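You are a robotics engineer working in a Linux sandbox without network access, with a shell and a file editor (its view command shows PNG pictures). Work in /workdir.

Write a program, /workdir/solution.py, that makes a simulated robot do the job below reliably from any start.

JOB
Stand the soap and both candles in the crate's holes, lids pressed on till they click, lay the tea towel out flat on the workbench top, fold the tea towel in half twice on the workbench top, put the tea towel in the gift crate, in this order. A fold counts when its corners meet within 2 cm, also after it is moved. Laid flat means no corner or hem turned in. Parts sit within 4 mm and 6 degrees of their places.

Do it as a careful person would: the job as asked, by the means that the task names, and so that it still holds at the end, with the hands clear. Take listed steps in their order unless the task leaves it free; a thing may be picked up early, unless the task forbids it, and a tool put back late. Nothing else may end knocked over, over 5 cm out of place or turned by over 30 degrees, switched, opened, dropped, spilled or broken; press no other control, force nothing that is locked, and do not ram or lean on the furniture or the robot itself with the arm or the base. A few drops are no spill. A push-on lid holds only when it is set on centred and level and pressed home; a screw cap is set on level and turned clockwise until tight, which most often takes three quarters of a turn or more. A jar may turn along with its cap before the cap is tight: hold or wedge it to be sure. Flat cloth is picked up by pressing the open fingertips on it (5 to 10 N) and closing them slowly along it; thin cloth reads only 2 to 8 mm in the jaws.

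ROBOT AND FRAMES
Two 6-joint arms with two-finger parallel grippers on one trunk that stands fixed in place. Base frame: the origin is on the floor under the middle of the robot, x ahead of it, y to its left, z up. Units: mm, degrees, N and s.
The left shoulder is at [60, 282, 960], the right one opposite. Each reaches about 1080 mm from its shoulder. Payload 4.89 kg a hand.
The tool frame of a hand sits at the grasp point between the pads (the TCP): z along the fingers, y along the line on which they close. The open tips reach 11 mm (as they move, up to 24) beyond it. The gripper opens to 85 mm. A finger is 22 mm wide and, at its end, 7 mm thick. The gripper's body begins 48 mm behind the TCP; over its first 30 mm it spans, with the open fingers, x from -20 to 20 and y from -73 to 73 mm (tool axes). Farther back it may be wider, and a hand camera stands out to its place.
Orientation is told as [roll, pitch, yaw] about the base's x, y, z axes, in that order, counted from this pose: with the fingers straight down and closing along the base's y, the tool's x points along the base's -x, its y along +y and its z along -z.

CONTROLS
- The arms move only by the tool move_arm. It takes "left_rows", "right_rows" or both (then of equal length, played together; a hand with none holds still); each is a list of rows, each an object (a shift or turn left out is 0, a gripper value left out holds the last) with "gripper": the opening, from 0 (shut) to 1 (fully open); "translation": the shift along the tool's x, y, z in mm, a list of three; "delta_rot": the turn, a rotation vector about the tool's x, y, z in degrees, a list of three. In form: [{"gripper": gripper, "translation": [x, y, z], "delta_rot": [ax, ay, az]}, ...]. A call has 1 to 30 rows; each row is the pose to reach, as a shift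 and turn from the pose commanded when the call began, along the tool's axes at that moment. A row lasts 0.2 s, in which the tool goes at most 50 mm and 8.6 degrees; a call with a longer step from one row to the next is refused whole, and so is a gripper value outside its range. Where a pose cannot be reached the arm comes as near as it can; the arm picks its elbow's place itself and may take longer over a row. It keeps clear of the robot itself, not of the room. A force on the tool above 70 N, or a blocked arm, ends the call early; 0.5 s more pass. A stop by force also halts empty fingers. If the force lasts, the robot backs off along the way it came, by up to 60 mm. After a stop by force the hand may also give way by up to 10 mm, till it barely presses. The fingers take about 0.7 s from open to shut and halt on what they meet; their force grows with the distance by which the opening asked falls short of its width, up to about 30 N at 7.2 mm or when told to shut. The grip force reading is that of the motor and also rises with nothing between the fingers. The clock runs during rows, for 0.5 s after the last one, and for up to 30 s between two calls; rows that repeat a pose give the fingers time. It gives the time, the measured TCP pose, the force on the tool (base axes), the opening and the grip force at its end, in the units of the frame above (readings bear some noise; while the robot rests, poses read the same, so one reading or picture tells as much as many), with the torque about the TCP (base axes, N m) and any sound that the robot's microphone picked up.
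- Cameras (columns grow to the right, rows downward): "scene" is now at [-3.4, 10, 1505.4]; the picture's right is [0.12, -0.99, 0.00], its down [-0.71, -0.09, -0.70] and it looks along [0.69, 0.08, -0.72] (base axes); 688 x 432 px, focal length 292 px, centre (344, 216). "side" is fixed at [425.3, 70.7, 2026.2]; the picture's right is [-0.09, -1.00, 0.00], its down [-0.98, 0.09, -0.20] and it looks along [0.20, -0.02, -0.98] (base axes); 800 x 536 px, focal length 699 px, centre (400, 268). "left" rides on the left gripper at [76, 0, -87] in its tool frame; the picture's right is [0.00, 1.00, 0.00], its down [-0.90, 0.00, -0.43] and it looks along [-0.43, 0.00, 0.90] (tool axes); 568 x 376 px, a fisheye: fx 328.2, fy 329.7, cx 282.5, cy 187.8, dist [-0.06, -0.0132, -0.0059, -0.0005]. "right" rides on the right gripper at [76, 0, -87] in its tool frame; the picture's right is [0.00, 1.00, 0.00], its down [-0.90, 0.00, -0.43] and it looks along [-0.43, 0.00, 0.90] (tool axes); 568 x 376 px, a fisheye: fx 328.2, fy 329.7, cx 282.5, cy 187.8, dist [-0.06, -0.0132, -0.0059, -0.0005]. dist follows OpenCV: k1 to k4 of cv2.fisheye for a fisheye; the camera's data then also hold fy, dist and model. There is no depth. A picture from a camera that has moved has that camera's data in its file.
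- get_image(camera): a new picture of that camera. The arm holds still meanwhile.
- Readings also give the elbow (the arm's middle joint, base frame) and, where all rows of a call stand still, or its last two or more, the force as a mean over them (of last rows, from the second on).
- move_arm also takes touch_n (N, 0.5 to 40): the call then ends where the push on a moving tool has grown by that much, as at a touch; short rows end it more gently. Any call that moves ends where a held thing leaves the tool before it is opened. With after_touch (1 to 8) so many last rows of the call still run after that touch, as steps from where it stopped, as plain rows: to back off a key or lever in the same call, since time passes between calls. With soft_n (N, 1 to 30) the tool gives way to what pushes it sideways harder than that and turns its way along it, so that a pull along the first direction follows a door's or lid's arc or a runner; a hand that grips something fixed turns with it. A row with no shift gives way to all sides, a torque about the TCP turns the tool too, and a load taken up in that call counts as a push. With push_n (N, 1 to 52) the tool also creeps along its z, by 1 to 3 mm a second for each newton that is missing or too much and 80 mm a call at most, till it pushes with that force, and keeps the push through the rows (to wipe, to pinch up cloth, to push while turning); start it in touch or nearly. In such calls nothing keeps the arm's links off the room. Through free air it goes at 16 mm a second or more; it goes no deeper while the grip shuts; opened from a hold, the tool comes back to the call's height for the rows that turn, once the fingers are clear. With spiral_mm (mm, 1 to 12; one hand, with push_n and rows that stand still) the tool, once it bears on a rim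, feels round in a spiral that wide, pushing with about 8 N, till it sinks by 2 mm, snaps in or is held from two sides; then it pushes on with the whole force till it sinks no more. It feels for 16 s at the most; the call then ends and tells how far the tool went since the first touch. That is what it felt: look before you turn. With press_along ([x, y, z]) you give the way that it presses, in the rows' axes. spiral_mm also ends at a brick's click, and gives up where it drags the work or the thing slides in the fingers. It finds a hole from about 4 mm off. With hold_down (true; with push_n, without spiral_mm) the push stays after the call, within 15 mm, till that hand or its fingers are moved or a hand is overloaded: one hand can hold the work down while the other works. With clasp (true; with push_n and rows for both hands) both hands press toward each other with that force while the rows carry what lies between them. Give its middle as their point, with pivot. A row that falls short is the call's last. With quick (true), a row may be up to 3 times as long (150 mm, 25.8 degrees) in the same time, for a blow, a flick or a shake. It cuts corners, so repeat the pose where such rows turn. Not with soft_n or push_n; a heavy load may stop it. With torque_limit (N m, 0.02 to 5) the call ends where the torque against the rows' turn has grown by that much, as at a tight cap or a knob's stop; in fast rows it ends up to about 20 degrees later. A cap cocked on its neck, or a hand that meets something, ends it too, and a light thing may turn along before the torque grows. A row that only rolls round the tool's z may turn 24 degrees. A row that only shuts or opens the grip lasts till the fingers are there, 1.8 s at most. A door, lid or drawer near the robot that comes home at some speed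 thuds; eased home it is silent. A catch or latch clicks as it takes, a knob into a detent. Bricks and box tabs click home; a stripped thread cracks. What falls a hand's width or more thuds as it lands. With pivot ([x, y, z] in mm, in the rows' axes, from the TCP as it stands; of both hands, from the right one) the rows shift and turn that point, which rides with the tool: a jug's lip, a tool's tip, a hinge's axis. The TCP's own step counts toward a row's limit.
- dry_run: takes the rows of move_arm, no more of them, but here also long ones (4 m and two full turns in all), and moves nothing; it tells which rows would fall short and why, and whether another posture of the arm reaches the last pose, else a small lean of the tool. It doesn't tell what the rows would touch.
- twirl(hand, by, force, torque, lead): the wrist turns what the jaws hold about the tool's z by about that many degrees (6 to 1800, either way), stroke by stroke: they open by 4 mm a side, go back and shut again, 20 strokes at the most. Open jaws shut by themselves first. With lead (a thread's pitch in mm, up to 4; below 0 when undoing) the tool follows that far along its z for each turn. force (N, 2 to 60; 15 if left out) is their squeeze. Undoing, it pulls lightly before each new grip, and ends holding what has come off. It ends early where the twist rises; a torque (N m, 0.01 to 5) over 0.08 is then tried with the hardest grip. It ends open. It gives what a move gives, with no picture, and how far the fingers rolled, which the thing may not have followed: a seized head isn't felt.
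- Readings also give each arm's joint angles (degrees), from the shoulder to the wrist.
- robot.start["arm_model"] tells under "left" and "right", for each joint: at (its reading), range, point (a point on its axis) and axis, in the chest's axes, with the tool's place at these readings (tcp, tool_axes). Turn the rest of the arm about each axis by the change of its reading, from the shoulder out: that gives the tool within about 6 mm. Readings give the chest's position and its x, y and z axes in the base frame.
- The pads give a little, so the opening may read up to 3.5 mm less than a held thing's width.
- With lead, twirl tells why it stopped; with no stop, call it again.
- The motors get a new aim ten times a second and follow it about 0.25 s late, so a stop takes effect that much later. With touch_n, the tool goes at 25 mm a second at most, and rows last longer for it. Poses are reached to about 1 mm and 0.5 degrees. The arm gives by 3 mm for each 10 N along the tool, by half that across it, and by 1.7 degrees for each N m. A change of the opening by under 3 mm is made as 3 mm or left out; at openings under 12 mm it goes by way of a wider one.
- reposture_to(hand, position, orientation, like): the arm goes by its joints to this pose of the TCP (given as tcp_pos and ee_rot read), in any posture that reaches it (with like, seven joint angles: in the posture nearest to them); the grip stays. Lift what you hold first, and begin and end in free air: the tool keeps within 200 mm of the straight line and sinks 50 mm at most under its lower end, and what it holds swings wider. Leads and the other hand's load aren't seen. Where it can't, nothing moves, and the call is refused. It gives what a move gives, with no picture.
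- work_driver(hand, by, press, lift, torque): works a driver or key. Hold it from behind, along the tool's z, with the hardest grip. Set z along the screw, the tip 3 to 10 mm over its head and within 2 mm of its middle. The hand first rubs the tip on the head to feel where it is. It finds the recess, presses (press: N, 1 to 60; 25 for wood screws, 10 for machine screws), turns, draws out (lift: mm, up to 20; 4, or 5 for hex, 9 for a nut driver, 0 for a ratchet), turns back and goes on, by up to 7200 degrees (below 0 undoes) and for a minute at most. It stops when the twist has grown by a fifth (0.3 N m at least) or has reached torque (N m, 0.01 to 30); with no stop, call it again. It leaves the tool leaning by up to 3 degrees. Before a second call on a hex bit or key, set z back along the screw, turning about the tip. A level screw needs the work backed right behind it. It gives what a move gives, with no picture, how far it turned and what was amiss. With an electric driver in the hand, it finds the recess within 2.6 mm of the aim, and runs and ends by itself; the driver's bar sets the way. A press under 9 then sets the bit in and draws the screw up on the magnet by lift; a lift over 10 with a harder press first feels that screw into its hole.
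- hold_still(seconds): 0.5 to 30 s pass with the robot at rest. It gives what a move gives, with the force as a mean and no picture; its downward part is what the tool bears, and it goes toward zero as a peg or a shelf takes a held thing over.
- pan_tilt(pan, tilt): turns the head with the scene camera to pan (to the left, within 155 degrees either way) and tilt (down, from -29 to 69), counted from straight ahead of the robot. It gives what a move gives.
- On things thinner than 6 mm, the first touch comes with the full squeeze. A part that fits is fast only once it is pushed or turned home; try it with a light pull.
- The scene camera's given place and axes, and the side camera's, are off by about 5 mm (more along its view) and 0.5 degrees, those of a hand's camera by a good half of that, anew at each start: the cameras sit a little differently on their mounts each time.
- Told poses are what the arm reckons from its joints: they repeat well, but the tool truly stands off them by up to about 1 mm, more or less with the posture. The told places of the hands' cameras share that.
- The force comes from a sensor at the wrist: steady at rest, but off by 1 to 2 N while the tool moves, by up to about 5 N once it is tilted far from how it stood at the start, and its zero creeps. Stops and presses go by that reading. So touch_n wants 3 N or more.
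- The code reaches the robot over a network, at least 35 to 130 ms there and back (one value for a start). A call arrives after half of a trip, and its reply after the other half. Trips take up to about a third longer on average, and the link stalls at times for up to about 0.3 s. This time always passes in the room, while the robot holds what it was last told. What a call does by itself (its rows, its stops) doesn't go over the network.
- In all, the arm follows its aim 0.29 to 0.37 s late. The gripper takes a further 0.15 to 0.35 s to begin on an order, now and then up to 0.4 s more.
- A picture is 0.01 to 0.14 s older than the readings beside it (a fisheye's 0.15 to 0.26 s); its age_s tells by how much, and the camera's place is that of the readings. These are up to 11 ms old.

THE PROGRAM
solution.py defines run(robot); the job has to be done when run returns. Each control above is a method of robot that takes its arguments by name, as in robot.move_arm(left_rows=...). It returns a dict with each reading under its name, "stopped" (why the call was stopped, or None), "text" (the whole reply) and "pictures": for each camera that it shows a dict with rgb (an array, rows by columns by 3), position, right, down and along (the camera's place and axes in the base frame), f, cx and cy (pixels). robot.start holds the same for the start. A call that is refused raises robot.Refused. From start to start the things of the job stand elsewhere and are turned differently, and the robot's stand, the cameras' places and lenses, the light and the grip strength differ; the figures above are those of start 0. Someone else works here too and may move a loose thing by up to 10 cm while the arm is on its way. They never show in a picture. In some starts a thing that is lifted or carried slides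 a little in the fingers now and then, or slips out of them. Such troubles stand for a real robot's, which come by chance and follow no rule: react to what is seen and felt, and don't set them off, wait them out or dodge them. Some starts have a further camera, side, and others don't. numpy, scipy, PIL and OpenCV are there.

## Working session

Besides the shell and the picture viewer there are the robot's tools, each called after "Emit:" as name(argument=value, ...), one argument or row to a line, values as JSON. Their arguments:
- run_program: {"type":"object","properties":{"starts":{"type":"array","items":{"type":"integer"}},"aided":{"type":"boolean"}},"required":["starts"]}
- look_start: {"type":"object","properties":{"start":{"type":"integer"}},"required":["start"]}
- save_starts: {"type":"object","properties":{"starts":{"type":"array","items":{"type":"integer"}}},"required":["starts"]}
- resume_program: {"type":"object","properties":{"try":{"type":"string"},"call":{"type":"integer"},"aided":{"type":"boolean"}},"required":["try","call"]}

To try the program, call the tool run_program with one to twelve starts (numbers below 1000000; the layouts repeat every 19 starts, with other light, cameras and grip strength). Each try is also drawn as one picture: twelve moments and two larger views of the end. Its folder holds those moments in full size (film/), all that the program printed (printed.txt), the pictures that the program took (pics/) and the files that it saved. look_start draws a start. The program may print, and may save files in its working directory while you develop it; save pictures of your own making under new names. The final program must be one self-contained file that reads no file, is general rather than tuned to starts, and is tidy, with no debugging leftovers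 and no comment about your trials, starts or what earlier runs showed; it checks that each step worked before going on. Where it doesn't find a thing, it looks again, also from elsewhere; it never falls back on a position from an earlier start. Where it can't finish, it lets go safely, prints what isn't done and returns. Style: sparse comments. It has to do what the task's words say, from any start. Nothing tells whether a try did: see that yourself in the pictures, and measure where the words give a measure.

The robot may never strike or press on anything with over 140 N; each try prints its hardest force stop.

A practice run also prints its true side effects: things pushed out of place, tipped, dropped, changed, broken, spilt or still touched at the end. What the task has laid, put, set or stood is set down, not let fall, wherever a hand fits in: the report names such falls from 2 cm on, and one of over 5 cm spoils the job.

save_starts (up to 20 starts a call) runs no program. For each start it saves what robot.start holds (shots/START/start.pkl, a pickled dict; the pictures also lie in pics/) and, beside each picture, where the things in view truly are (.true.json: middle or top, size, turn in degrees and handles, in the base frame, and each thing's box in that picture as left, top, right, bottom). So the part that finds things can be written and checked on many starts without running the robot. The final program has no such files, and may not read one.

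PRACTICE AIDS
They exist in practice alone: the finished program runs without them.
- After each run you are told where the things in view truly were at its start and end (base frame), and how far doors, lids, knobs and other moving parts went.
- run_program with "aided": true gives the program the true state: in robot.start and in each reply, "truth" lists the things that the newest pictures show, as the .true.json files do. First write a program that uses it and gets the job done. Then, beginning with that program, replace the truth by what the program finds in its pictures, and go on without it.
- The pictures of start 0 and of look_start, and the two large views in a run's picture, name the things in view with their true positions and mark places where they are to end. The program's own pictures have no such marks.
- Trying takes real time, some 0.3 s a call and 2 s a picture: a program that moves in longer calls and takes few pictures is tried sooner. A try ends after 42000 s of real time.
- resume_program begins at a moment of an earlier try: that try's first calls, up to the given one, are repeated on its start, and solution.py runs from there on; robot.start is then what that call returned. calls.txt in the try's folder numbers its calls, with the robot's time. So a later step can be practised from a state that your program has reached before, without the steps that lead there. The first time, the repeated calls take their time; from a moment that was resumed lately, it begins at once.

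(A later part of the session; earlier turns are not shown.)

```bash
cd /workdir; cat src/g_towel.py
```

```text
# ---------------------------------------------------------------- handling the towel

class ClothHands:
    """Pinches up the towel, carries it and sets it down."""

    def __init__(self, arms, packer):
        self.arms, self.packer, self.bench = arms, packer, arms.bench
        self.held = {}

    def left_end(self):
        return min(self.packer.crate.rim()[0][:, 1].min(), self.bench.right + 700)

    def cloth_in(self, shot):
        if shot is None:
            return None
        rim = self.packer.crate.box((0, 0), (160, 160), 0).rim(40)[0]
        shot.hide([at(xy, z) for xy in rim for z in (BENCH_TOP, Crate.RIM + 5)])
        for part in self.packer.packed():
            shot.hide(part.hull())
        cloth = Cloth(shot, self.bench)
        return cloth if cloth.found else None

    def see(self, hand, xy, away, yaw=0.0, spread=45):
        return self.cloth_in(self.arms.look(hand, at(xy, self.bench.top), away, yaw, spread, gap=0.0))

    def survey(self, *views):
        """Looks over the free part of the bench, and from other places if the towel is not seen."""
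        front, right = self.bench.front, self.bench.right
        for hand, x, y, away in (*views, ("right", 176, self.left_end() - right - 290, 560), ("right", 176, 220, 480),
                                 ("left", 176, 480, 520)):
            self.packer.park(OTHER[hand])
            cloth = self.see(hand, (front + x, right + y), away, spread=15)
            if cloth:
                TW(self.arms, "survey", hand)
                return cloth
        raise Trouble("the towel was not found")

    def check_holds(self):
        if any(self.arms.gap(hand) < 1.0 for hand in self.held):
            raise Trouble("the towel slipped out")

    def gather(self, hands, force):
        """Presses the open fingertips on the cloth and slowly shuts them."""
        arms = self.arms
        for _ in range(6):
            arms.call("move_arm", **{hand + "_rows": [{}] * 5 for hand in hands}, push_n=force)
            shares = [*np.linspace(1, 0, 2 + int(max(map(arms.gap, hands)) / 7))[1:], 0, 0]
            if not arms.fingers({hand: [share * arms.gap(hand) for share in shares] for hand in hands}, push_n=force):
                return
            LOG("cut", [arms.gap(hand) for hand in hands], arms.state["stopped"][:60])
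        raise Trouble("the fingers did not get along the towel")

    def pinch_pose(self, hand, corner, widest):
        """The most upright pose that pinches a corner with both fingertips on the bench, its opening and its turn."""
        options, pinches = [], corner.pinches()
        for k, (xy, way, width) in enumerate(pinches):
            askew = range(-widest, widest + 1, 15) if k == len(pinches) - 1 else (0,)
            for turn, flip, pitch in itertools.product(askew, (0, 180), (0, 10, -10, 20, -20, 30, -30, 40, -40)):
                r = tool(bearing(way) + turn + flip, pitch)
                options.append((50 * k + abs(turn) + 0.2 * flip + 0.7 * abs(pitch),
                                tips_on(at(xy, self.bench.top + 3), r, width), r, width, turn + flip))
        costs, p, r, widths, turns = map(np.array, zip(*sorted(options, key=lambda option: option[0])))
        room = np.minimum(*(self.arms.room(hand, p + lift * UP, r, self.arms.pose(OTHER[hand])) for lift in (-6, 60)))
        for k in np.flatnonzero(room > 12)[:6]:
            if self.arms.route({hand: (p[k] + 60 * UP, r[k])}) is not None:
                return p[k], r[k], widths[k], turns[k]
        return None

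    def look_closer(self, hand, corner):
        """The corner as the hand sees it from right above; the same one, if that is no news."""
        cloth = self.cloth_in(self.arms.shot(hand))
        if cloth is None:
            return corner
        seen = cloth.corner_near(corner.tip, 25)
        LOG("take", hand, corner.tip - [self.bench.front, self.bench.right], corner.true, seen.true, seen.tip - corner.tip)
        if dist(seen.tip, corner.tip) > 30:
            raise Trouble("the towel is not where it was")
        if not seen.true or seen.inward @ corner.inward < 0.5:
            return corner
        return corner if corner.true and dist(seen.tip, corner.tip) < 3 and seen.edge @ corner.edge > 0.98 else seen

    def take(self, hand, corner, widest=45):
        """Pinches up a corner; tells whether there is room for that."""
        arms = self.arms
        for attempt in range(4):
            pose = self.pinch_pose(hand, corner, widest)
            if pose is None:
                LOG("no pose", corner.tip - [self.bench.front, self.bench.right], corner.inward)
                return False
            p, r, width, turn = pose
            arms.travel({hand: (p + 60 * UP, r, width)}, settle=3)
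            aimed, corner = corner, self.look_closer(hand, corner)
            if corner is not aimed and attempt < 2:
                continue
            arms.move({hand: (p + 6 * UP, r)}, step=15)
            self.gather([hand], 7 + attempt)
            LOG("pinched", hand, width, turn, round(angle_between(r, stood_up(r))), arms.gap(hand))
            if arms.gap(hand) >= 1.0:
                self.held[hand] = turn
                return True
            arms.rise(hand, 50)
        raise Trouble("the towel could not be pinched")

    def touch_poses(self, strokes):
        """For each hand the most upright turn in which its shut fingers can wipe from one point to another."""
        options = sorted((abs(pitch) + abs(roll) + 0.05 * abs(yaw), yaw, pitch, roll) for yaw in range(-90, 91, 30)
                         for pitch in (0, 10, 20, 30) for roll in (0, -15, 15, -30, 30))
        r = np.array([tool(0, pitch, roll) @ turned(UP, -yaw) for _, yaw, pitch, roll in options])
        for inward in (0, 30, 60):
            paths = {hand: np.array([[tips_on(at(xy - [0, SIDE[hand] * inward], self.bench.top + z), each, 0.0) for each in r]
                                     for xy, z in ((start, 50), (start, 0), (end, 0), (end, 50))])
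                     for hand, (start, end) in strokes.items()}
            fitting = {hand: np.flatnonzero(np.min([self.arms.room(hand, p, r) for p in path], axis=0) > 10)[:25]
                       for hand, path in paths.items()}
            for picks in sorted(itertools.product(*fitting.values()), key=sum):
                steps = [{hand: (paths[hand][i, k], r[k], 0.0) for hand, k in zip(strokes, picks)} for i in range(4)]
                if min(map(self.arms.clearance, steps)) > 10:
                    return steps
        raise Trouble("there is no room to smooth the towel")

    def wipe(self, strokes, force=5.0):
        """Sets the fingertips on the cloth and draws it along."""
        arms = self.arms
        above, start, end, _ = self.touch_poses(strokes)
        arms.travel(above, settle=2)
        arms.move({hand: (p + 5 * UP, r) for hand, (p, r, _) in start.items()}, step=15)
        arms.fingers({hand: [0.0] * 5 for hand in strokes}, push_n=force)
        rows = arms.plan([{hand: (arms.pos(hand) + end[hand][0] - start[hand][0], arms.rot(hand)) for hand in strokes}], 6)
        arms.play(rows + rows[-1:] * 2, push_n=force)
        LOG("wiped", [(arms.pos(h) - end[h][0]).round(1).tolist() for h in strokes], [arms.force(h).round().tolist() for h in strokes])
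        arms.move({hand: (arms.pos(hand) + 45 * UP, arms.rot(hand)) for hand in strokes}, step=15)

    def draw_back(self, cloth, back, *views):
        """Draws a towel that hangs over the front by its back corners, till they are that far in; gives it as seen then."""
        front = self.bench.front
        for _ in range(3):
            if (cloth.outline[:, 0] < front + 8).sum() < 30 or cloth.outline[:, 0].max() > front + back + 8:
                break
            strokes = {}
            for hand in HANDS:
                end = cloth.end_toward(heading(45 * SIDE[hand]))
                half = cloth.outline[SIDE[hand] * (cloth.outline[:, 1] - cloth.middle[1]) > 80]
                start = end.tip + 32 * end.inward
                strokes[hand] = start, start + [front + back - half[:, 0].max(initial=end.tip[0]), 4 * SIDE[hand]]
            LOG("draw back", *[np.array(s) - [self.bench.front, self.bench.right] for s in strokes.values()])
            self.wipe(strokes)
            cloth = self.survey(*views)
        return cloth

    def grip(self, hand):
        return self.arms.pos(hand) + GRIP * self.arms.rot(hand)[:, 2]

    def holding(self, hand, point, inward, dip):
        """The pose that has the pinch at a point, with the held corner's cloth leading inward and dipping."""
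        r = turned(at(normal(heading(inward)), 0), dip) @ tool(inward + self.held[hand])
        return np.asarray(point, float) - GRIP * r[:, 2], r

    def carry(self, waypoints, step=25.0, free_end=True, settle=0):
        arms = self.arms
        rows = arms.bend(arms.plan(waypoints, step, 7.0), free_end)
        if rows is None:
            raise Trouble("there is no room to carry the towel")
        rows = arms.plan(rows, 1.5 * step, 8.0)
        stopped = arms.play(rows + rows[-1:] * settle)
        if stopped:
            raise Trouble(stopped)
        self.check_holds()

    def both(self, x, y, height, span):
        """Both pinches in a line, with its middle at y."""
        return {hand: self.holding(hand, [x, y + SIDE[hand] * span / 2, self.bench.top + height], -SIDE[hand] * 90, 10)
                for hand in HANDS}

    def shake(self, aside):
        """Shakes the hanging towel up and down, and then to one side and back."""
        poses = {hand: self.arms.pose(hand) for hand in self.held}
        rows = [{hand: (p + shift, r) for hand, (p, r) in poses.items()}
                for shift in [40 * UP, -40 * UP] * 2 + [at(aside, 0), 0] * 3 + [0] * 5]
        if self.arms.is_clear(rows, 8.0):
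            self.arms.play(rows, quick=True)
        else: LOG("no shake")
        self.check_holds()

    def put_down(self, *hands):
        """Lowers what the hands hold onto the bench, well away from its front edge, and lets go."""
        arms, bench = self.arms, self.bench
        for hand in hands:
            if arms.gap(hand) < 1.0 and hand in self.held:
                self.let_go(hand)
        hands = [hand for hand in hands if hand in self.held]
        if not hands:
            return
        grips = {hand: self.grip(hand) for hand in hands}
        if max(grip[2] for grip in grips.values()) > bench.top + 30:
            spots = {hand: [np.clip(grip[0], bench.front + 220, bench.front + 290),
                            np.clip(grip[1], bench.right + 100, self.left_end() - 50)] for hand, grip in grips.items()}
            for high in (True, False):
                with contextlib.suppress(Trouble):
                    self.carry([{hand: (at(spots[hand], z) - GRIP * r[:, 2], r) for hand in hands
                                 for z, r in [(grips[hand][2], arms.rot(hand)) if high else
                                              (bench.top + 20, stood_up(arms.rot(hand)))]}])
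        self.let_go(*hands)

    def let_go(self, *hands):
        self.arms.fingers({hand: [15.0, 30.0, 45.0, 45.0] for hand in hands})
        for hand in hands:
            self.held.pop(hand, None)
            self.arms.rise(hand, 80, 20)


class Spreader(ClothHands):
    """Lays the towel out flat, to the right of the crate."""

    afresh = 0
    doubled = None

    def take_any(self, cloth, attempt):
        """Gets the right hand on a true corner, or else on some end; draws the heap out if it lies too near the side."""
        corners = sorted((c for c in cloth.corners if c.true), key=lambda c: 0.1 * c.tip[0] - c.run)
        if attempt % 3 < 2 and any(self.take("right", corner, 90) for corner in corners[attempt % 3:] + corners[:1]):
            return True
        rim = cloth.outline[cloth.real][::30]
        spots = [cloth.rim_at(tip) for tip in rim[np.argsort(-rim @ heading(90 + 25 * (attempt % 3)))][:8]]
        if cloth.middle[1] > self.bench.right + 200:
            return any(self.take("right", spot, 90) for spot in spots)
        for hand, spot in ((hand, spot) for hand in ("right", "left") for spot in spots):
            self.packer.park(OTHER[hand])
            if self.take(hand, spot, 90):
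                r = self.arms.rot(hand)
                self.carry([{hand: (at(xy, self.bench.top + z) - GRIP * r[:, 2], r)} for xy, z in (
                    (self.grip(hand), 25), ([self.bench.front + 220, self.bench.right + 430], 25))], 20)
                self.let_go(hand)
                break
        return False

    def hang(self):
        """Hangs the towel from the right hand; gives how far it hangs down."""
        arms, bench = self.arms, self.bench
        arms.rise("right", 50, 20)
        top = np.array([bench.front + 175, bench.right + 330, bench.top + 570])
        half = at((self.grip("right") + top) / 2, bench.top + 240)
        self.carry([{"right": self.holding("right", point, 90, 40)} for point in (half, top)], 30)
        self.shake((0, 110))
        for yaw, pitch in ((-88, 52), (-80, 52), (-88, 40), (-75, 40)):
            r = tool(yaw, pitch)
            p = at(top[:2] - 370 * heading(yaw), bench.top + 270) - r @ CAMERA_AT
            if arms.clearance({"left": (p, r)}) > 15 and arms.route({"left": (p, r)}) is not None:
                arms.travel({"left": (p, r, FULL_GAP)}, settle=4)
                end = hanging_end(arms.shot("left"), bench, top)
                TW(arms, "hang")
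                LOG("end", None if end is None else end - [bench.front, bench.right, bench.top])
                self.packer.park("left")
                self.check_holds()
                if end is not None:
                    return top[2] - end[2]
        return TOWEL_LONG

    def trail(self, length):
        """Skims the hanging towel's lowest corner over the bench till it comes to lie open; gives that corner."""
        bench = self.bench
        x, first, last = bench.front + 175, self.left_end() - 70, bench.right + 130
        for inward in (90, 55, 125):
            for legs in ((first, 60), (first, 30)), ((last + 85, -55), (last, -115)):
                self.carry([{"right": self.holding("right", [x, y, bench.top + length + up], inward, 40)}
                            for y, up in legs], 22, settle=4)
            TW(self.arms, "trail")
            cloth = self.see("left", (x, last + 150), 360)
            if cloth is None:
                raise Trouble("the towel's end was not found")
            end = cloth.end_toward(heading(90), 25)
            LOG("lowest", end.tip - [bench.front, bench.right], end.true, end.run)
            if end.true or inward == 125:
                return end
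            self.packer.park("left")

    def take_diagonal(self):
        """From any hold of the right hand to a hand on each of two opposite corners."""
        for _ in range(3):
            length = self.hang()
            hand = "left" if length > 455 else "right"
            end = self.trail((length + 515) / 2 if hand == "left" else length)
            if hand == "right":
                self.packer.park("left")
                self.put_down("right")
            if not self.take(hand, end, 60):
                raise Trouble("there is no room to take the towel's end")
            if hand == "left":
                return
        raise Trouble("no corner of the towel was caught")

    def stretch(self):
        """Lifts both held corners and draws them apart till the cloth stays taut; gives the span."""
        arms, bench = self.arms, self.bench
        span = np.clip(dist(*map(self.grip, HANDS)), 370, 410) - 20
        for hand in HANDS:
            if arms.pos(hand)[2] < bench.top + 60:
                arms.rise(hand, 40, 20)
        self.carry([self.both(bench.front + 170, bench.right + 200 + span / 2, 350, span)], settle=2)
        way, last = unit(self.grip("left") - self.grip("right")), 0.0
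        for _ in range(4):
            p, r = arms.pose("left")
            taut = arms.move({"left": (p + (585 - dist(*map(self.grip, HANDS))) * way, r)}, step=4, touch_n=5)
            span = dist(*map(self.grip, HANDS))
            LOG("span", span, bool(taut), [arms.force(hand).round().tolist() for hand in HANDS], [arms.gap(h) for h in HANDS])
            if not taut:
                raise Trouble("the towel slipped out")
            arms.move({"left": (arms.pos("left") - 16 * way, r)})
            self.shake((-115, 0))
            if span < last + 8 or span > 520:
                break
            last = span
        return span

    def change_corner(self, span):
        """Lays the doubled towel down, and moves one hand on to the corner of its upper half."""
        front, y = self.bench.front, self.left_end() - 29 - max(span, 480) / 2
        self.carry([self.both(front + x, y + aside, height, span - 18)
                    for x, aside, height in ((50, 60, 320), (60, 40, 240), (160, 0, 150), (300, 0, 60))], 22, settle=2)
        cloth = self.cloth_in(self.arms.shot("scene"))
        TW(self.arms, "laid")
        if cloth is None or not cloth.real.any():
            raise Trouble("the towel's corners were not seen")
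        tips = cloth.tips(y)
        if dist(*tips.values()) > 390:
            raise Trouble("the towel shows a long edge")
        hand = cloth.upper_tip(tips)
        self.put_down(hand)
        cloth = self.see(hand, tips[hand] + [20, 0], 330)
        LOG("apex", hand, tips[hand] - [front, y])
        if cloth is None or not self.take(hand, cloth.corner_near(cloth.tips(y)[hand], 50)):
            raise Trouble("the towel's corner was not found")

    @staticmethod
    def long_edges(cloth):
        """The right and left corners of the long edges that lie open across the bench, at the front and at the back."""
        true = sorted((c for c in cloth.corners if c.run > 55), key=lambda c: c.tip[1])
        return {"front" if a.hem[0] > 0 else "back": (a, b) for a, b in itertools.combinations(true, 2)
                if 370 < dist(a.tip, b.tip) < TOWEL_LONG + 12 and cloth.area > 0.4 * TOWEL_LONG * TOWEL_SHORT
                and min(a.edge @ unit(b.tip - a.tip), b.edge @ unit(a.tip - b.tip), a.hem @ b.hem, unit(b.tip - a.tip)[1]) > 0.7}

    def take_long_edge(self, right, left):
        if max(right.tip[0], left.tip[0]) > self.bench.front + 290:
            spots = {hand: c.tip + 35 * c.edge + 100 * c.hem for hand, c in zip(HANDS, (left, right))}
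            self.wipe({hand: (xy, xy - [75, 0]) for hand, xy in spots.items()})
            right, left = self.long_edges(self.survey()).get("back", (right, left))
        if not (self.take("right", right, 15) and self.take("left", left, 15)):
            raise Trouble("there is no room to take the towel")

    def lay(self, span):
        """Skims the hanging towel toward the robot and lays it down; if it lies open, with the held edge over the front."""
        arms, front, y = self.arms, self.bench.front, self.left_end() - 300

        def draw(*points):
            self.carry([self.both(front + x, y, height, span - 9) for x, height in points], 18, settle=4)

        draw((345, 325), (345, 293))
        TW(arms, "before")
        draw((195, 245), (20, 50), (-36, 4))
        cloth = self.cloth_in(arms.shot("scene"))
        TW(arms, "midlay")
        if cloth is None or not cloth.reaches_back(front + 225, y, span - 20):
            draw((0, 40), (90, 25))
            self.doubled = "front"
        arms.fingers({hand: [15.0, 30.0, 45.0, 45.0, 45.0] for hand in HANDS})
        self.held.clear()
        self.carry([{hand: (arms.pos(hand) + [-20, 0, 70], arms.rot(hand)) for hand in HANDS}], 20)

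    def turn_over(self, span):
        """Lays the hanging towel away from the robot, so that a corner that was tucked under stands up at the front."""
        self.carry([self.both(self.bench.front + x, self.left_end() - 300, height, span - 9)
                    for x, height in ((30, 330), (40, 285), (170, 170), (315, 18))], 18, settle=4)
        self.let_go(*HANDS)
        self.doubled = "back"

    def brush(self, frame):
        """Flicks the turned-in corners outward with a fingertip just clear of the cloth, and presses them flat."""
        for k in frame.ears():
            hand, tip = "right" if k < 2 else "left", frame.corners[k]
            inward = unit(unit(frame.corners[k - 1] - tip) + unit(frame.corners[k - 3] - tip))
            self.packer.park(OTHER[hand])
            with contextlib.suppress(Trouble):
                above, *stroke, away = self.touch_poses({hand: (tip + (2 * frame.blunt[k] + 35) * inward, tip + 14 * inward)})
                self.arms.travel(above, settle=2)
                self.arms.move(*({hand: (step[hand][0] + 9 * UP, step[hand][1])} for step in stroke), step=8, settle=2)
                TW(self.arms, "brushed", hand)
                self.arms.press(hand, 5)
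                self.arms.move(away, step=15)
        return Frame(self.survey()) if frame.ears() else frame

    def open_out(self, diagonal, over=False):
        """From a hold of both hands, corner by corner till the towel can be laid open."""
        for _ in range(3):
            span = self.stretch()
            if span < 340:
                break
            if span < 490 and not diagonal:
                return self.turn_over(span) if over else self.lay(span)
            self.change_corner(span)
            diagonal = False
        raise Trouble("the hands are not on a long edge")

    def spread(self):
        """Works on the towel till it is seen to lie flat; gives its frame."""
        again = 0
        while self.arms.state["t"] < TIME_LIMIT:
            cloth, doubled, self.doubled = self.survey(), self.doubled, None
            try:
                frame = self.brush(Frame(self.draw_back(cloth, 342) if np.ptp(cloth.outline[:, 1]) > 340 else cloth))
                if frame.shows(0):
                    return frame
                edges = self.long_edges(frame.cloth)
                sides = [side for side in ("front", "back") if side in edges and side != doubled]
                if sides and again < 3 + (doubled == "back"):
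                    over = "front" in sides and not doubled and bool(frame.ears() & {1, 2})
                    side, again = "front" if over else sides[again % len(sides)], again + 1
                    self.take_long_edge(*edges[side])
                    self.open_out(False, over)
                else:
                    self.afresh, again = self.afresh + 1, 0
                    if self.take_any(frame.cloth, self.afresh - 1):
                        self.take_diagonal()
                        self.open_out(True)
            except Trouble:
                TW(self.arms, "trouble")
                self.put_down(*self.held)
        raise Trouble("the towel could not be laid flat")
```

```bash
cd /workdir; cat src/h_fold.py src/z_main.py
```

```text
# ---------------------------------------------------------------- folding the towel

class Line:
    """A line across the cloth, its ends named by the hands that take them; the cloth trails toward body."""

    def __init__(self, right, left, side=1):
        self.ends = {"right": np.asarray(right, float), "left": np.asarray(left, float)}
        self.middle, self.length = (self.ends["right"] + self.ends["left"]) / 2, dist(right, left)
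        self.way, self.side = unit(self.ends["left"] - self.ends["right"]), side
        self.body, self.yaw = -side * normal(self.way), bearing(self.way)

    def moved(self, middle, yaw):
        half = self.length / 2 * heading(yaw)
        return Line(np.asarray(middle) - half, np.asarray(middle) + half, self.side)


@dataclasses.dataclass
class Drape:
    """How the cloth is taken at a line, and how it hangs and is laid down."""
    width: float
    depth: float
    aside: float
    stored: float
    tilts: tuple
    sweep: tuple
    free: float = 0.0
    floor: float = 0.0
    drag: float = 0.0
    skim: float = 0.0
    clear: float = 25.0


FIRST_FOLD = Drape(48, depth=3, aside=20, stored=24, tilts=(35, 25, 15, 0), sweep=((30, 16), (40, 70)),
                   free=TOWEL_LONG / 2 - 24, drag=120, skim=140)
SECOND_FOLD = Drape(FULL_GAP, depth=28, aside=26, stored=26, tilts=(0, -10, -20), sweep=((6, 8), (42, 14), (48, 70)))
INTO_CRATE = Drape(FULL_GAP, depth=34, aside=26, stored=35, tilts=(24, 12, 0), sweep=((26, 8), (30, 70)),
                   free=135, floor=6, drag=14, skim=45, clear=70)


class Move:
    """Both hands on the ends of a line, each pinch closing across it, from there to a goal."""

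    def __init__(self, drape, line, goal, dips, turns):
        self.drape, self.line, self.goal, self.dips, self.turns = drape, line, goal, dips, turns
        self.tilting, self.slack = None, 0.0

    def poses(self, line, depth, z, tilt=0.0, gap=0.0, dips=None):
        """The poses with the fingertips that far toward the cloth's side, and tilted to point at it."""
        poses = {}
        for hand, dip, turn in zip(HANDS, dips or self.dips, self.turns):
            inward = -SIDE[hand] * line.way
            r = (turned(at(normal(line.body), 0), -tilt) @ turned(at(normal(inward), 0), dip)
                 @ tool(bearing(inward) + turn))
            xy = line.ends[hand] + (self.drape.aside - self.slack * (hand == "right")) * inward + depth * line.body
            poses[hand] = tips_on(at(xy, BENCH_TOP + z), r, gap), r, gap
        return poses

    def taking(self):
        """From above the line down to the pinch."""
        return [self.poses(self.line, self.drape.depth, z, 0.0, self.drape.width) for z in (60, 16, -2)]

    def lifting(self):
        return [self.poses(self.line, self.drape.depth, z) for z in (30, self.drape.free + self.drape.clear)]

    def trailing(self, first_tilt, last_tilt, dips):
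        """From hanging free, by a flat glide that sweeps the hems back, down to the crease on the goal."""
        d = self.drape
        run, low = d.free + d.drag, d.free + 8 - 0.28 * d.skim
        rest = run - d.skim
        return [self.poses(self.goal, d.stored + ahead, d.floor + z, first_tilt + k * (last_tilt - first_tilt), 0.0, dips)
                for ahead, z, k in ((run, d.free + d.clear - d.floor, 0), (run, d.free + 8, 0), (rest, low, 0.3),
                                    (0.44 * rest, 0.52 * low, 0.7), (0.11 * rest, 0.16 * low + 8, 1), (0, 10, 1))]

    def plan(self, arms):
        """Finds the descent with the most tilt at its end; gives that tilt, or None if the arms have no room."""
        def fit(steps):
            return all(arms.clearance(step) > 10 for step in steps)

        d, taking, end = self.drape, self.taking(), self.poses(self.goal, 0, 0)
        if not fit(taking) or any(abs(arms.swing_and_spin(hand, *taking[-1][hand][:2], *end[hand][:2])[1]) > 150
                                  for hand in HANDS):
            return None
        near = [(self.dips[0] + a, self.dips[1] + b) for a, b in ((0, 0), (10, 0), (0, 10), (-10, 0), (0, -10))]
        for last, dips in itertools.product(d.tilts, near):
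            if fit([self.poses(self.goal, d.stored - out, d.floor + z, last, 0.0, dips) for out, z in ((0, 8), (26, 40))]):
                for first in (0, 12, 24, 36):
                    self.tilting = first, last, dips
                    if fit(self.trailing(*self.tilting)):
                        return last
        return None


class EdgeMove(Move):
    """The same for an edge that stands out over the bench's front, taken with one finger under all its layers."""

    UPRIGHT = -20

    def under(self, depth, z, slant, gap=FULL_GAP):
        """The poses with the lower fingertips that far in from the edge."""
        run, rise = gap / 2 * heading(slant)
        return self.poses(self.line, depth + run, z + rise, slant, gap)

    def taking(self):
        """Round the edge and up under it; then the fingers near each other and stand it up."""
        depth = self.drape.depth
        return ([self.under(*step) for step in ((-14, 40, 33), (-14, -31, 33), (depth, -43, 44), (depth, -20, 44))]
                + [self.under(depth, 3, 35, gap) for gap in np.linspace(FULL_GAP, 20, 10)]
                + [self.poses(self.line, depth + 10, 14, self.UPRIGHT, 20.0)])

    def shutting(self):
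        """The outer fingers close on the inner ones, which would else drag the cloth along."""
        return [self.poses(self.line, self.drape.depth + 20 - gap / 2, 14, self.UPRIGHT, gap) for gap in (14.0, 8.0, 0.0, 0.0, 0.0)]

    def lifting(self):
        return [self.poses(self.line, depth, z) for depth, z in ((57, 32), (115, 165), (135, 210))]


class OverMove(EdgeMove):
    """Takes that edge over to the opposite one, on a path that leaves the lower half where it lies."""

    def lifting(self):
        return [self.poses(self.line, 55, 28)]

    def trailing(self, first_tilt, last_tilt, dips):
        stored, middle = self.drape.stored, dist(self.line.middle, self.goal.middle) / 2
        return [self.poses(self.goal, depth, z, last_tilt - k * first_tilt, 0.0, dips) for depth, z, k in (
            (middle, middle - 45, 1), (stored + 70, 75, 0.6), (stored + 20, 30, 0), (stored, 10, 0))]


class Folder(ClothHands):
    """Folds the flat towel twice, and lays it in the crate."""

    DIPS = sorted(itertools.product(range(-30, 31, 10), repeat=2), key=lambda dips: math.hypot(*dips))
    slack = 0.0

    def choose(self, drape, ways, kind=Move):
        """Of several lines with their goals, the move with the hands most nearly upright: its cost, and the move."""
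        best = (np.inf, None)
        for dips, (k, (line, goal)) in itertools.product(self.DIPS, enumerate(ways)):
            for turns in itertools.product((0, 180), repeat=2):
                cost, move = 2 * k + math.hypot(*dips), kind(drape, line, goal, dips, turns)
                tilt = move.plan(self.arms) if cost < best[0] else None
                if tilt is not None:
                    best = min(best, (cost + 1.2 * (drape.tilts[0] - tilt), move), key=lambda option: option[0])
        return best

    def check_place(self, cloth, hands=HANDS):
        """Makes sure by the hands' cameras that the towel still lies where it was seen."""
        edges = np.concatenate([cloth.edges_in(self.arms.shot(hand)) for hand in hands])
        LOG("edges", len(edges), round(float(edges.mean()), 2))
        if edges.sum() < 0.7 * len(edges):
            raise Trouble("the towel is not where it was")

    def approach(self, move, cloth):
        """Brings the hands over the line; gives the steps from there to the pinch."""
        if move is None:
            raise Trouble("there is no room to move the towel")
        LOG("line", round(move.line.yaw), move.turns, move.dips, move.tilting)
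        for hand in HANDS:
            self.packer.park(hand)
        first, *rest = move.taking()
        self.arms.travel(first, settle=3)
        self.check_place(cloth)
        return rest

    def hang_up(self, move):
        """Lifts the pinched line, and takes up the slack between the hands."""
        arms, self.held = self.arms, dict.fromkeys(HANDS, 0)
        TW(arms, "pinch", "right")
        self.check_holds()
        self.carry(move.lifting() + move.trailing(*move.tilting)[:1], 18, settle=4)
        p, r = arms.pose("right")
        arms.play(arms.plan([{"right": (p - at(20 * move.goal.way, 0), r)}], 1.5), touch_n=3)
        move.slack = max((p - arms.pos("right"))[:2] @ move.goal.way - 4, 0.0)
        LOG("slack", (p - arms.pos("right"))[:2] @ move.goal.way, [arms.force(hand).round(1).tolist() for hand in HANDS], [arms.gap(hand) for hand in HANDS])
        TW(arms, "hung", "right")

    def lay_down(self, move):
        """Brings the held line down on its goal, and sweeps the fingers off it."""
        arms = self.arms
        self.carry(move.trailing(*move.tilting), 14, free_end=False, settle=2)
        TW(arms, "down", "right")
        arms.fingers({hand: [14.0, 26.0, 26.0] for hand in HANDS})
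        self.held.clear()
        self.carry([{hand: (arms.pos(hand) + at(-out * move.goal.body, up), arms.rot(hand)) for hand in HANDS}
                    for out, up in move.drape.sweep], 8)

    def move_edge(self, move, cloth):
        steps = self.approach(move, cloth)
        self.arms.move(*steps[:2], step=5, settle=1, touch_n=8)
        self.arms.move(*steps[2:], step=5, swing=5, settle=2)
        TW(self.arms, "stood", "right")
        self.arms.play(move.shutting())
        self.hang_up(move)
        self.lay_down(move)

    def handy_y(self):
        """Where along the bench both hands get at the folded towel best."""
        return max(self.bench.right + 330, min(self.left_end() - 190, -110))

    def draw_to_edge(self, frame, drape):
        """Slides the towel till its front edge stands out over the bench's; gives that edge, the back one and the towel."""
        line, deep = Line(frame.corners[0], frame.corners[3]), frame.sides[[0, 2]].mean()
        edge = line.moved([self.bench.front - drape.depth - 6, max(line.middle[1], self.handy_y())], 90)
        for _ in range(3):
            inside = max(58, self.bench.front + 22 - line.middle[0])
            self.wipe({hand: [each.ends[hand] - 25 * SIDE[hand] * each.way + inside * each.body for each in (line, edge)]
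                       for hand in HANDS})
            frame = Frame(self.survey(("right", 0.55 * deep, edge.middle[1] - self.bench.right, 280 + 0.6 * deep)))
            back = Line(frame.corners[1], frame.corners[2])
            line = line.moved(back.middle - deep * back.body, line.yaw + wrap(frame.yaw() - line.yaw))
            LOG("edge", line.middle - edge.middle, line.yaw, back.length - edge.length)
            if abs(back.length - edge.length) > 14 or dist(line.middle, edge.middle) > 110:
                break
            if abs(line.middle[0] - edge.middle[0]) < 6 and abs(line.yaw - 90) < 3:
                return edge.moved([edge.middle[0], line.middle[1]], 90), edge.moved(back.middle, back.yaw), frame.cloth
        raise Trouble("the towel did not slide to the edge")

    def fold_once(self, frame):
        """Pinches both ends of the middle line at once, and trails the hanging halves down."""
        lines = {0: Line(frame.middle(3), frame.middle(1)), 180: Line(frame.middle(1), frame.middle(3), -1)}
        move = self.choose(FIRST_FOLD, [(line, line.moved([self.bench.front + 178, self.bench.right + y], yaw))
                                        for y in (500, 460, 420) for yaw, line in lines.items()])[1]
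        self.arms.move(self.approach(move, frame.cloth)[0], step=15)
        self.gather(HANDS, 10)
        self.hang_up(move)
        self.lay_down(move)

    def fold_again(self, frame):
        """Takes both layers by the front edge, and lays that on the back edge."""
        edge, back, cloth = self.draw_to_edge(frame, SECOND_FOLD)
        self.move_edge(self.choose(SECOND_FOLD, [(edge, Line(*back.ends.values(), -1))], OverMove)[1], cloth)

    def folded(self, times):
        """The towel's frame, if it is seen to be folded that often with its corners together."""
        views = [("right", 170, 370, 420)] * (times == 2)
        frame = Frame(self.draw_back(self.survey(*views), 220 if times == 2 else 344, *views))
        if not frame.shows(times, self.slack) or times == 2 and frame.cloth.creased():
            raise Trouble("the towel does not lie as it should")
        return frame

    def turn_round(self, frame):
        """Spins the folded towel by half a turn under the open fingertips."""
        arms, bench, yaw = self.arms, self.bench, frame.yaw() - 90
        shares = (0, *np.linspace(0, 1, 5), 1)
        spots = [frame.corners.mean(0), *[(bench.front + 165, self.handy_y())] * 5, (bench.front + 125, self.handy_y())]
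        for start, way in itertools.product((0, 180, 90, -90), (1, -1)):
            path = [{"right": (tips_on(at(xy, bench.top + 8), r, FULL_GAP), r)} for xy, share in zip(spots, shares)
                    for r in [tool(yaw + start + share * (180 * way - yaw))]]
            spins = [arm_posture("right", *step["right"])[2] for step in path]
            if min(map(arms.clearance, path)) > 10 and abs(np.diff(spins)).max() < 90:
                break
        else:
            raise Trouble("there is no room to turn the towel")
        p, r = path[0]["right"]
        arms.travel({"right": (p + 70 * UP, r, FULL_GAP)}, settle=3)
        self.check_place(frame.cloth, ["right"])
        arms.move(path[0], step=15)
        arms.press("right", 8, 5)
        rows = arms.plan([{"right": (at(step["right"][0], arms.pos("right")[2]), step["right"][1])} for step in path[1:]], 6, 4)
        arms.play(rows + rows[-1:] * 2, push_n=8)
        arms.rise("right", 45, 15)

    def way_into(self, line, crate):
        """The towel's line with its goal in a crate, which is taken to stand there from now on."""
        self.packer.crate, room = crate, crate.compartment()
        self.bench.loose = crate.walls() + self.packer.packed()
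        yaw = line.yaw + wrap(room.yaw - line.yaw, 180)
        return [(line, line.moved(room.xy + 78 * heading(yaw + 90), yaw))]

    def put_in_crate(self, frame):
        """Takes the folded towel by its open edge, with the four corners in one hand, and lays it in the compartment."""
        packer = self.packer
        if frame.cloth.print_middle()[1] < frame.cloth.middle[1]:
            self.turn_round(frame)
            frame = self.folded(2)
        crate, (edge, _, cloth) = packer.crate, self.draw_to_edge(frame, INTO_CRATE)
        spare = crate.rim()[0][:, 1].min() - edge.ends["left"][1] - 50
        spots = (Crate(crate.xy - [0, by], crate.yaw) for by in (0, 50, 100, 150) if by < spare)
        spot = next((spot for spot in spots if self.choose(INTO_CRATE, self.way_into(edge, spot), EdgeMove)[0] < 32), crate)
        LOG("bring", spot.xy - crate.xy)
        packer.crate = crate
        packer.park("right")
        packer.slide_crate(spot, 20)
        self.move_edge(self.choose(INTO_CRATE, self.way_into(edge, packer.crate), EdgeMove)[1], cloth)

    def seen_in_crate(self):
        """The towel, if it is seen in or about the compartment."""
        packer = self.packer
        packer.park("right")
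        packer.look_at_crate()
        room = packer.crate.compartment()
        shot = self.arms.look("left", at(room.xy, Crate.FLOOR), 360, gap=0.0)
        TW(self.arms, "packed", "left")
        cloth = shot and Cloth(packer.without_packed(shot, *packer.filled), Bench(self.bench.front, room.xy[1] - 200, Crate.FLOOR + 6))
        return cloth if cloth and cloth.found and (room.beside(cloth.points) < 0).mean() > 0.2 else None

    def is_packed(self, cloth):
        return Frame(cloth).shows(2, self.slack + 4) and self.packer.crate.compartment().beside(cloth.outline).max() < 8

    def take_out(self, cloth):
        """Lifts the towel out of the crate and puts it on the bench."""
        arms, bench, room = self.arms, self.bench, self.packer.crate.compartment()
        spot = min(cloth.points[ndimage.binary_erosion(cloth.mask, iterations=12)[cloth.mask][::7]], key=lambda xy: dist(xy, room.xy))
        if not self.take("left", Corner(spot - [0, 38], heading(90)), 90):
            raise Trouble("there is no room to take the towel out of the crate")
        self.carry([{"left": self.holding("left", at(xy, bench.top + z), 90, 0)} for xy, z in (
            ([bench.front + 170, spot[1]], 200), ([bench.front + 170, spot[1]], 470), ([bench.front + 170, bench.right + 400], 470))])
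        self.put_down("left")

# ---------------------------------------------------------------- the job

class Job:
    STEPS = ["lay the towel out flat", "fold the towel once", "fold the towel again", "put the towel in the crate"]

    def __init__(self, arms):
        self.arms, self.packer = arms, Packer(arms)
        self.spreader = self.folder = self.home = None
        self.done = 0

    def put_down(self):
        for hands in filter(None, (self.spreader, self.folder)):
            hands.put_down(*hands.held)

    def fold_towel(self):
        """Takes the steps in turn, each from a look that shows the last one done."""
        folder, self.done = self.folder, 0
        self.packer.park("right")
        self.packer.look_at_crate()
        self.packer.make_room(640)
        LOG("STATE", keep(self.arms, self.packer, home=[*self.home.xy.round(1).tolist(), round(float(self.home.yaw), 1)]))
        frame = self.spreader.spread()
        for folds, step in enumerate((folder.fold_once, folder.fold_again, folder.put_in_crate)):
            self.done = folds + 1
            for last in (False, False, True):
                try:
                    step(frame)
                    break
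                except Trouble:
                    if last:
                        raise
                    self.put_down()
                    frame = folder.folded(folds)
            if folds < 2:
                frame = folder.folded(folds + 1)

    def do(self):
        packer = self.packer
        packer.find_room()
        packer.pack()
        packer.look_at_crate()
        self.home = packer.crate
        self.spreader, self.folder = Spreader(self.arms, packer), Folder(self.arms, packer)
        for _ in range(8):
            try:
                self.fold_towel()
            except Trouble:
                self.put_down()
            cloth = self.folder.seen_in_crate()
            if cloth and self.done == 3 and self.folder.is_packed(cloth):
                self.done = 4
                return
            if self.arms.state["t"] > TIME_LIMIT:
                raise Trouble("the time is up")
            self.folder.slack += 0.7
            if cloth:
                self.folder.take_out(cloth)

    def tidy_up(self):
        self.put_down()
        if self.home:
            self.packer.park("right")
            self.packer.slide_crate(self.home, 10)
        if self.arms.bench:
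            self.packer.park("left")


def run(robot):
    job = Job(Arms(robot))
    for step in (job.do, job.tidy_up):
        try:
            step()
        except Trouble as trouble:
            print("Stopped:", trouble)
    for item in job.packer.undone() + job.STEPS[job.done:]:
        print("Not done:", item)
```

```bash
cd /workdir; cat dev/hearts.py; cat dev/exp_common.py; cat dev/sub.py; cat dev/lib.py; ls dev runs; nproc
```

```text
from lib import *
import re,ast
def cs(l): return np.array(ast.literal_eval(l[l.index('[['):l.index(']]')+2]),float)
def hearts(cl):
    ink=cl.mask&(cl.red>0.3*np.percentile(cl.red[cl.mask],99))
    lab,n=ndimage.label(opened(ink,6))
    return cl.view.place(np.array(ndimage.center_of_mass(lab>0,lab,range(1,n+1))).reshape(-1,2))
for d in sorted(sum((glob.glob('/workdir/runs/%s_start*'%r) for r in sys.argv[1:]),[])):
    L=open(d+'/log.txt').read().splitlines(); run=d.split('/')[-1]
    for l in L:
        if ' TW survey' in l or ' TW packed' in l: last=l
        if l.split()[2]!='frame': continue
        k=int(last.split()[1][1:])-1
        try: sh,B=saved(run,k)
        except Exception as e: continue
        if 'packed' in last:
            y=cs(last)[:,1].mean()+B.right; B=Bench(B.front,y-320,752)
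        cl=Cloth(sh,B)
        if not cl.found: continue
        F=Frame(cl); f=[i for i in range(3) if F.fits(i,22)]
        if not f: continue
        H=hearts(cl); out=[]
        for i in range(4):
            c=F.corners[i]; hem=unit(F.corners[i^1]-c); edge=unit(F.corners[3-i]-c)
            o=np.column_stack([(H-c)@hem,(H-c)@edge])-[32,64] if len(H) else np.zeros((1,2))+99
            j=np.argmin(np.linalg.norm(o,axis=1))
            out.append(o[j].round().astype(int).tolist() if np.linalg.norm(o[j])<60 else '-')
        c=cs(last)[:,:2]
        t=0 if f[0]==0 else max(dist(c[0],c[1]),dist(c[2],c[3])) if f[0]==1 else max(dist(a,b) for a in c for b in c)
        print(run[1:3],run[9:],k,'P' if 'packed' in last else ' ',f[0],'true %3.0f'%t,len(H),str(out).replace(' ','').replace("'",''),F.sides.round().astype(int),'%.0f %.0f'%(F.skew,F.stray),F.blunt.round().astype(int))
import time
ARMS=[]
def LOG(*a):
    f=lambda v: np.round(v,1).tolist() if isinstance(v,(np.ndarray,float,np.floating)) else v
    print('%.0f'%ARMS[0].state.get('t',0),'c%d'%ARMS[0].n,*[f(v) for v in a],file=open('log.txt','a'))
_init=Trouble.__init__
def _logged(self,*a): _init(self,*a); LOG('TROUBLE',*a)
Trouble.__init__=_logged
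class XArms(Arms):
    dt=0;n=0
    def __init__(self,robot): super().__init__(robot); ARMS.append(self)
    def call(self,name,**kw):
        t=time.time(); o=super().call(name,**kw); self.dt=time.time()-t
        self.n=getattr(self,'n',0)+1
        return o
    def shot(self,camera):
        sh=super().shot(camera)
        self.n+=1; self.k=self.n
        import pickle
        pickle.dump((sh,getattr(self,'bench',None)),open('shot%03d.pkl'%self.k,'wb')) if 0 else pickle.dump(dict(sh=dict(sh.__dict__),bench=self.bench and (self.bench.front,self.bench.right)),open('shot%03d.pkl'%self.k,'wb'))
        return sh
    def show(s,tag,hs=HANDS):
        o=s.state
        print(tag,'t',o.get('t'),'real %.0f'%s.dt,('STOP '+o['stopped'][:70]) if o.get('stopped') else '',*[(h[0],o[h+'_tcp_pos'],o[h+'_wrist_force'],o[h+'_finger_gap']) for h in hs],flush=True)
    def tw(s,cam='scene',tag=''):
        o=s.robot.get_image(camera=cam)
        t=[t for t in o['truth'] if t['name']=='tea towel']
        if t: print('   towel',tag,str(t[0]['own_corners']).replace('.0',''),t[0]['lies_open'],t[0]['top_z'],flush=True)
        return np.array(t[0]['own_corners']) if t else None
def setup(robot):
    a=XArms(robot)
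    T=robot.start.get('truth') or []
    if not any(t['name']=='workbench top' for t in T): T=robot.get_image(camera='scene')['truth']
    b=[t for t in T if t['name']=='workbench top'][0]
    a.bench=Bench(b['top'][0]-229.5,b['top'][1]-590,740.0)
    a.truth=T
    return a
def lean_for(a,hand,p,yaws,pitches=(0,10,-10,20,-20,30,-30,40,-40,50),margin=15,alone=True):
    for pt in pitches:
        for y in yaws:
            if a.clearance({hand:(p,tool(y,pt))},alone)>margin: return y,pt
    raise Trouble('no lean %s %s %s'%(hand,p,yaws))
def tcp_for(xy,z,R,gap):
    """TCP so that the tips' lowest edge is at xy,z"""
    x=R[:,0]; e=-11*x*np.clip(x[2]/0.15,-1,1)
    return at(xy,z)-tip_reach(gap)*R[:,2]-e
def pinch(a,hand,xy,R,g=55,push=7,pics=True,n=8):
    p=tcp_for(xy,743,R,g)
    a.move({hand:(p+[0,0,60],R,g)})
    if pics: a.tw(hand)
    a.move({hand:(p,R,g)},step=20)
    a.fingers({hand:[g]*3+list(np.linspace(g,0,n+1)[1:])},push_n=push); a.show('pinched',[hand])
    if pics: a.tw(hand)
CAM_AT=np.array([76.0,0,-87]); CAM_AX=np.array([-0.4307,0,0.9025])
def look_pose(target,d,yaw,pitch):
    R=tool(yaw,pitch); return np.asarray(target,float)-R@(CAM_AT+d*CAM_AX),R
def thing(T,name): return [t for t in T if t['name']==name and 'centre' in t]
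def TW(a,tag,cam='scene'):
    o=a.robot.get_image(camera=cam); a.n+=1
    cv2.imwrite('v%03d_%s.jpg'%(a.n,tag),o['pictures'][cam]['rgb'][:,:,::-1])
    t=[t for t in o.get('truth',[]) if t['name']=='tea towel']
    B=a.bench
    if t: LOG('TW',tag,(np.array(t[0]['own_corners'])-[B.front,B.right,740]).round().astype(int).tolist(),t[0]['lies_open'],t[0]['top_z']-740)
    return np.array(t[0]['own_corners'])[:,:2] if t else None
def keep(a,P,**kw):
    import pickle
    return dict(bench=(float(a.bench.front),float(a.bench.right)),crate=np.round([*P.crate.xy,P.crate.yaw],1).tolist(),mounts={h:m.round(2).tolist() for h,m in a.mounts.items()},**kw)
def guarded(f):
    def run(robot):
        try: f(robot)
        except Exception as e:
            import traceback
            LOG('CRASH',repr(e)[:200],' '.join('%s:%d'%(q.name,q.lineno) for q in traceback.extract_tb(e.__traceback__)))
    return run
def restore(robot,st,n=0):
    a=XArms(robot); a.n=n; a.bench=Bench(*st['bench'],740.0); a.mounts={h:np.array(m) for h,m in st['mounts'].items()}
    P=Packer(a); P.crate=Crate(st['crate'][:2],st['crate'][2]); a.bench.loose=P.crate.walls()
    return a,P
def sub(path, pairs):
    s=open(path).read()
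    for a,b in pairs:
        if isinstance(a,tuple):
            i=s.index(a[0]); j=s.index(a[1],i) if a[1] else len(s); s=s[:i]+b+s[j:]
        else:
            assert s.count(a)==1,(path,a,s.count(a)); s=s.replace(a,b)
    open(path,'w').write(s)
import glob,json,pickle,sys,os
sys.path.insert(0,'/workdir/dev')
exec(''.join(open(f).read() for f in sorted(glob.glob('/workdir/src/[a-z]_*.py'))))
from room import things
LOG=lambda *a:None
def rot_of(r): return Rotation.from_euler('xyz',r,degrees=True).as_matrix()@FINGERS_DOWN
def start_shot(s,cam):
    st=pickle.load(open(f'/workdir/shots/{s}/start.pkl','rb'))
    poses={h:(np.array(st[h+'_tcp_pos']),rot_of(st[h+'_ee_rot'])) for h in HANDS}
    return Shot(st['pictures'][cam],poses,{h:st[h+'_finger_gap'] for h in HANDS},cam if cam in HANDS else None)
def true_bench(s):
    b=[t for t in things(s%19) if t['name']=='workbench top'][0]['top']
    return Bench(b[0]-229.5,b[1]-590,740.0)
def file_shot(path,gap=85):
    c=json.load(open(path.replace('.png','.json'))); c['rgb']=cv2.imread(path)[:,:,::-1].copy()
    cam=path.split('_')[-1][:-4]
    if cam not in HANDS: return Shot(c)
    A=np.column_stack([c[k] for k in('right','down','along')]); M=np.array([[0,1,0],[-.9025,0,-.4307],[-.4307,0,.9025]]).T
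    R=A@M.T; p=np.array(c['position'])-R@[76,0,-87]
    return Shot(c,{cam:(p,R)},{cam:gap},cam)
def draw_cloth(cl,marks=(),ymax=760):
    v=cl.view; im=v.rgb.clip(0,255).astype(np.uint8).copy(); im[~cl.seen]//=2
    f=lambda p:tuple(int(round(t)) for t in ((np.array(p[:2])-v.low)/v.step)[::-1])
    if cl.found:
        for p,r in zip(cl.outline[::2],cl.real[::2]): cv2.circle(im,f(p),0,(0,160,0) if r else (255,0,255))
        for c in cl.corners:
            cv2.circle(im,f(c.tip),5,(0,0,255) if c.true else (255,255,0),1)
            if c.true:
                cv2.line(im,f(c.tip),f(c.tip+c.hem*c.run),(255,0,0)); cv2.line(im,f(c.tip),f(c.tip+c.edge*c.run),(0,0,255))
    for m in marks: cv2.drawMarker(im,f(m),(0,255,255),0,8)
    return np.ascontiguousarray(im[:,:ymax][::-1,::-1])
def sheet(ims,cols,path='/workdir/viz/m.png',labels=None,scale=1):
    h=max(i.shape[0] for i in ims);w=max(i.shape[1] for i in ims)
    W=np.zeros((h*((len(ims)+cols-1)//cols),w*min(cols,len(ims)),3),np.uint8)
    for k,i in enumerate(ims):
        W[k//cols*h:k//cols*h+i.shape[0],k%cols*w:k%cols*w+i.shape[1]]=i
        if labels: cv2.putText(W,str(labels[k]),(k%cols*w+4,k//cols*h+18),0,0.55/min(scale,1),(0,255,255),1 if scale>0.7 else 2)
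    if scale!=1: W=cv2.resize(W,None,fx=scale,fy=scale,interpolation=cv2.INTER_AREA if scale<1 else cv2.INTER_CUBIC)
    cv2.imwrite(path,W[:,:,::-1])
def saved(run,k):
    d=pickle.load(open(f'/workdir/runs/{run}/shot{k:03d}.pkl','rb')); sh=Shot.__new__(Shot); sh.__dict__.update(d['sh']); sh._clear=sh._layers=None
    return sh,(Bench(*d['bench'],740.0) if d['bench'] else None)
def true_crate(s):
    c=[t for t in things(s%19) if t['name']=='gift crate' and 'centre' in t][0]; return Crate(c['centre'][:2],c['yaw'])
dev:
base0.py
cam.py
cl.py
cr1.py
cr2.py
crop.py
crops.py
dry.py
ears.py
ed.py
ends.py
exp_common.py
f0.py
f1.py
f2.py
fake.py
fl.py
flap.py
folds.py
full.sh
g2.py
h_fold_048.py
h_fold_049.py
halves.py
hangs.py
hearts.py
hem.py
hpics.py
k1.py
kin.py
lays.py
le.py
lg.sh
lib.py
mk.sh
mont.py
par.sh
pm.py
raw.py
room.py
sc.py
sc2.py
sc3.py
sc4.py
sc5.py
seg.py
segcmp.py
show.py
story.py
strip.py
sub.py
t1.py
t2.py
t3.py
t4.py
t5.py
truth.py
tv.py
tv2.py
vs.sh
w1.py
zoom.py

runs:
002_start0
003_start2
004_start2
005_start2
006_start14
006_start2
006_start7
007_start7
008_start7
009_start0
009_start17
009_start8
010_start4
011_start4
012_start20
012_start21
012_start23
012_start32
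012_start36
013_start13
013_start17
013_start22
013_start28
013_start30
013_start34
014_start13
014_start17
014_start39
014_start44
014_start48
014_start52
014_start57
014_start78
015_start0
015_start14
015_start17
015_start2
015_start4
015_start7
015_start8
016_start0
016_start11
016_start13
016_start14
016_start17
016_start2
016_start4
016_start8
017_start14
018_start0
019_start0
019_start11
019_start14
019_start17
019_start4
019_start8
020_start14
021_start14
022_start14
023_start14
024_start14
025_start14
026_start14
027_start14
028_start14
029_start14
030_start14
031_start0
031_start1
031_start10
031_start11
031_start2
031_start3
031_start4
031_start5
031_start6
031_start7
031_start8
031_start9
032_start10
032_start11
032_start12
032_start13
032_start14
032_start15
032_start16
032_start17
032_start18
032_start7
032_start8
032_start9
033_start14
034_start14
035_start14
036_start14
037_start14
038_start14
039_start14
040_start14
041_start14
042_start14
043_start9
044_start18
045_start18
046_start18
047_start18
048_start17
049_start14
050_start14
051_start14
052_start19
052_start20
052_start21
052_start22
052_start23
052_start24
052_start25
052_start26
052_start27
052_start28
052_start29
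052_start30
053_start14
054_start14
055_start21
055_start22
055_start25
055_start29
055_start31
055_start32
055_start33
055_start34
055_start35
055_start36
055_start37
055_start38
056_start33
057_start33
058_start33
059_start33
060_start33
061_start33
062_start33
063_start33
2
```

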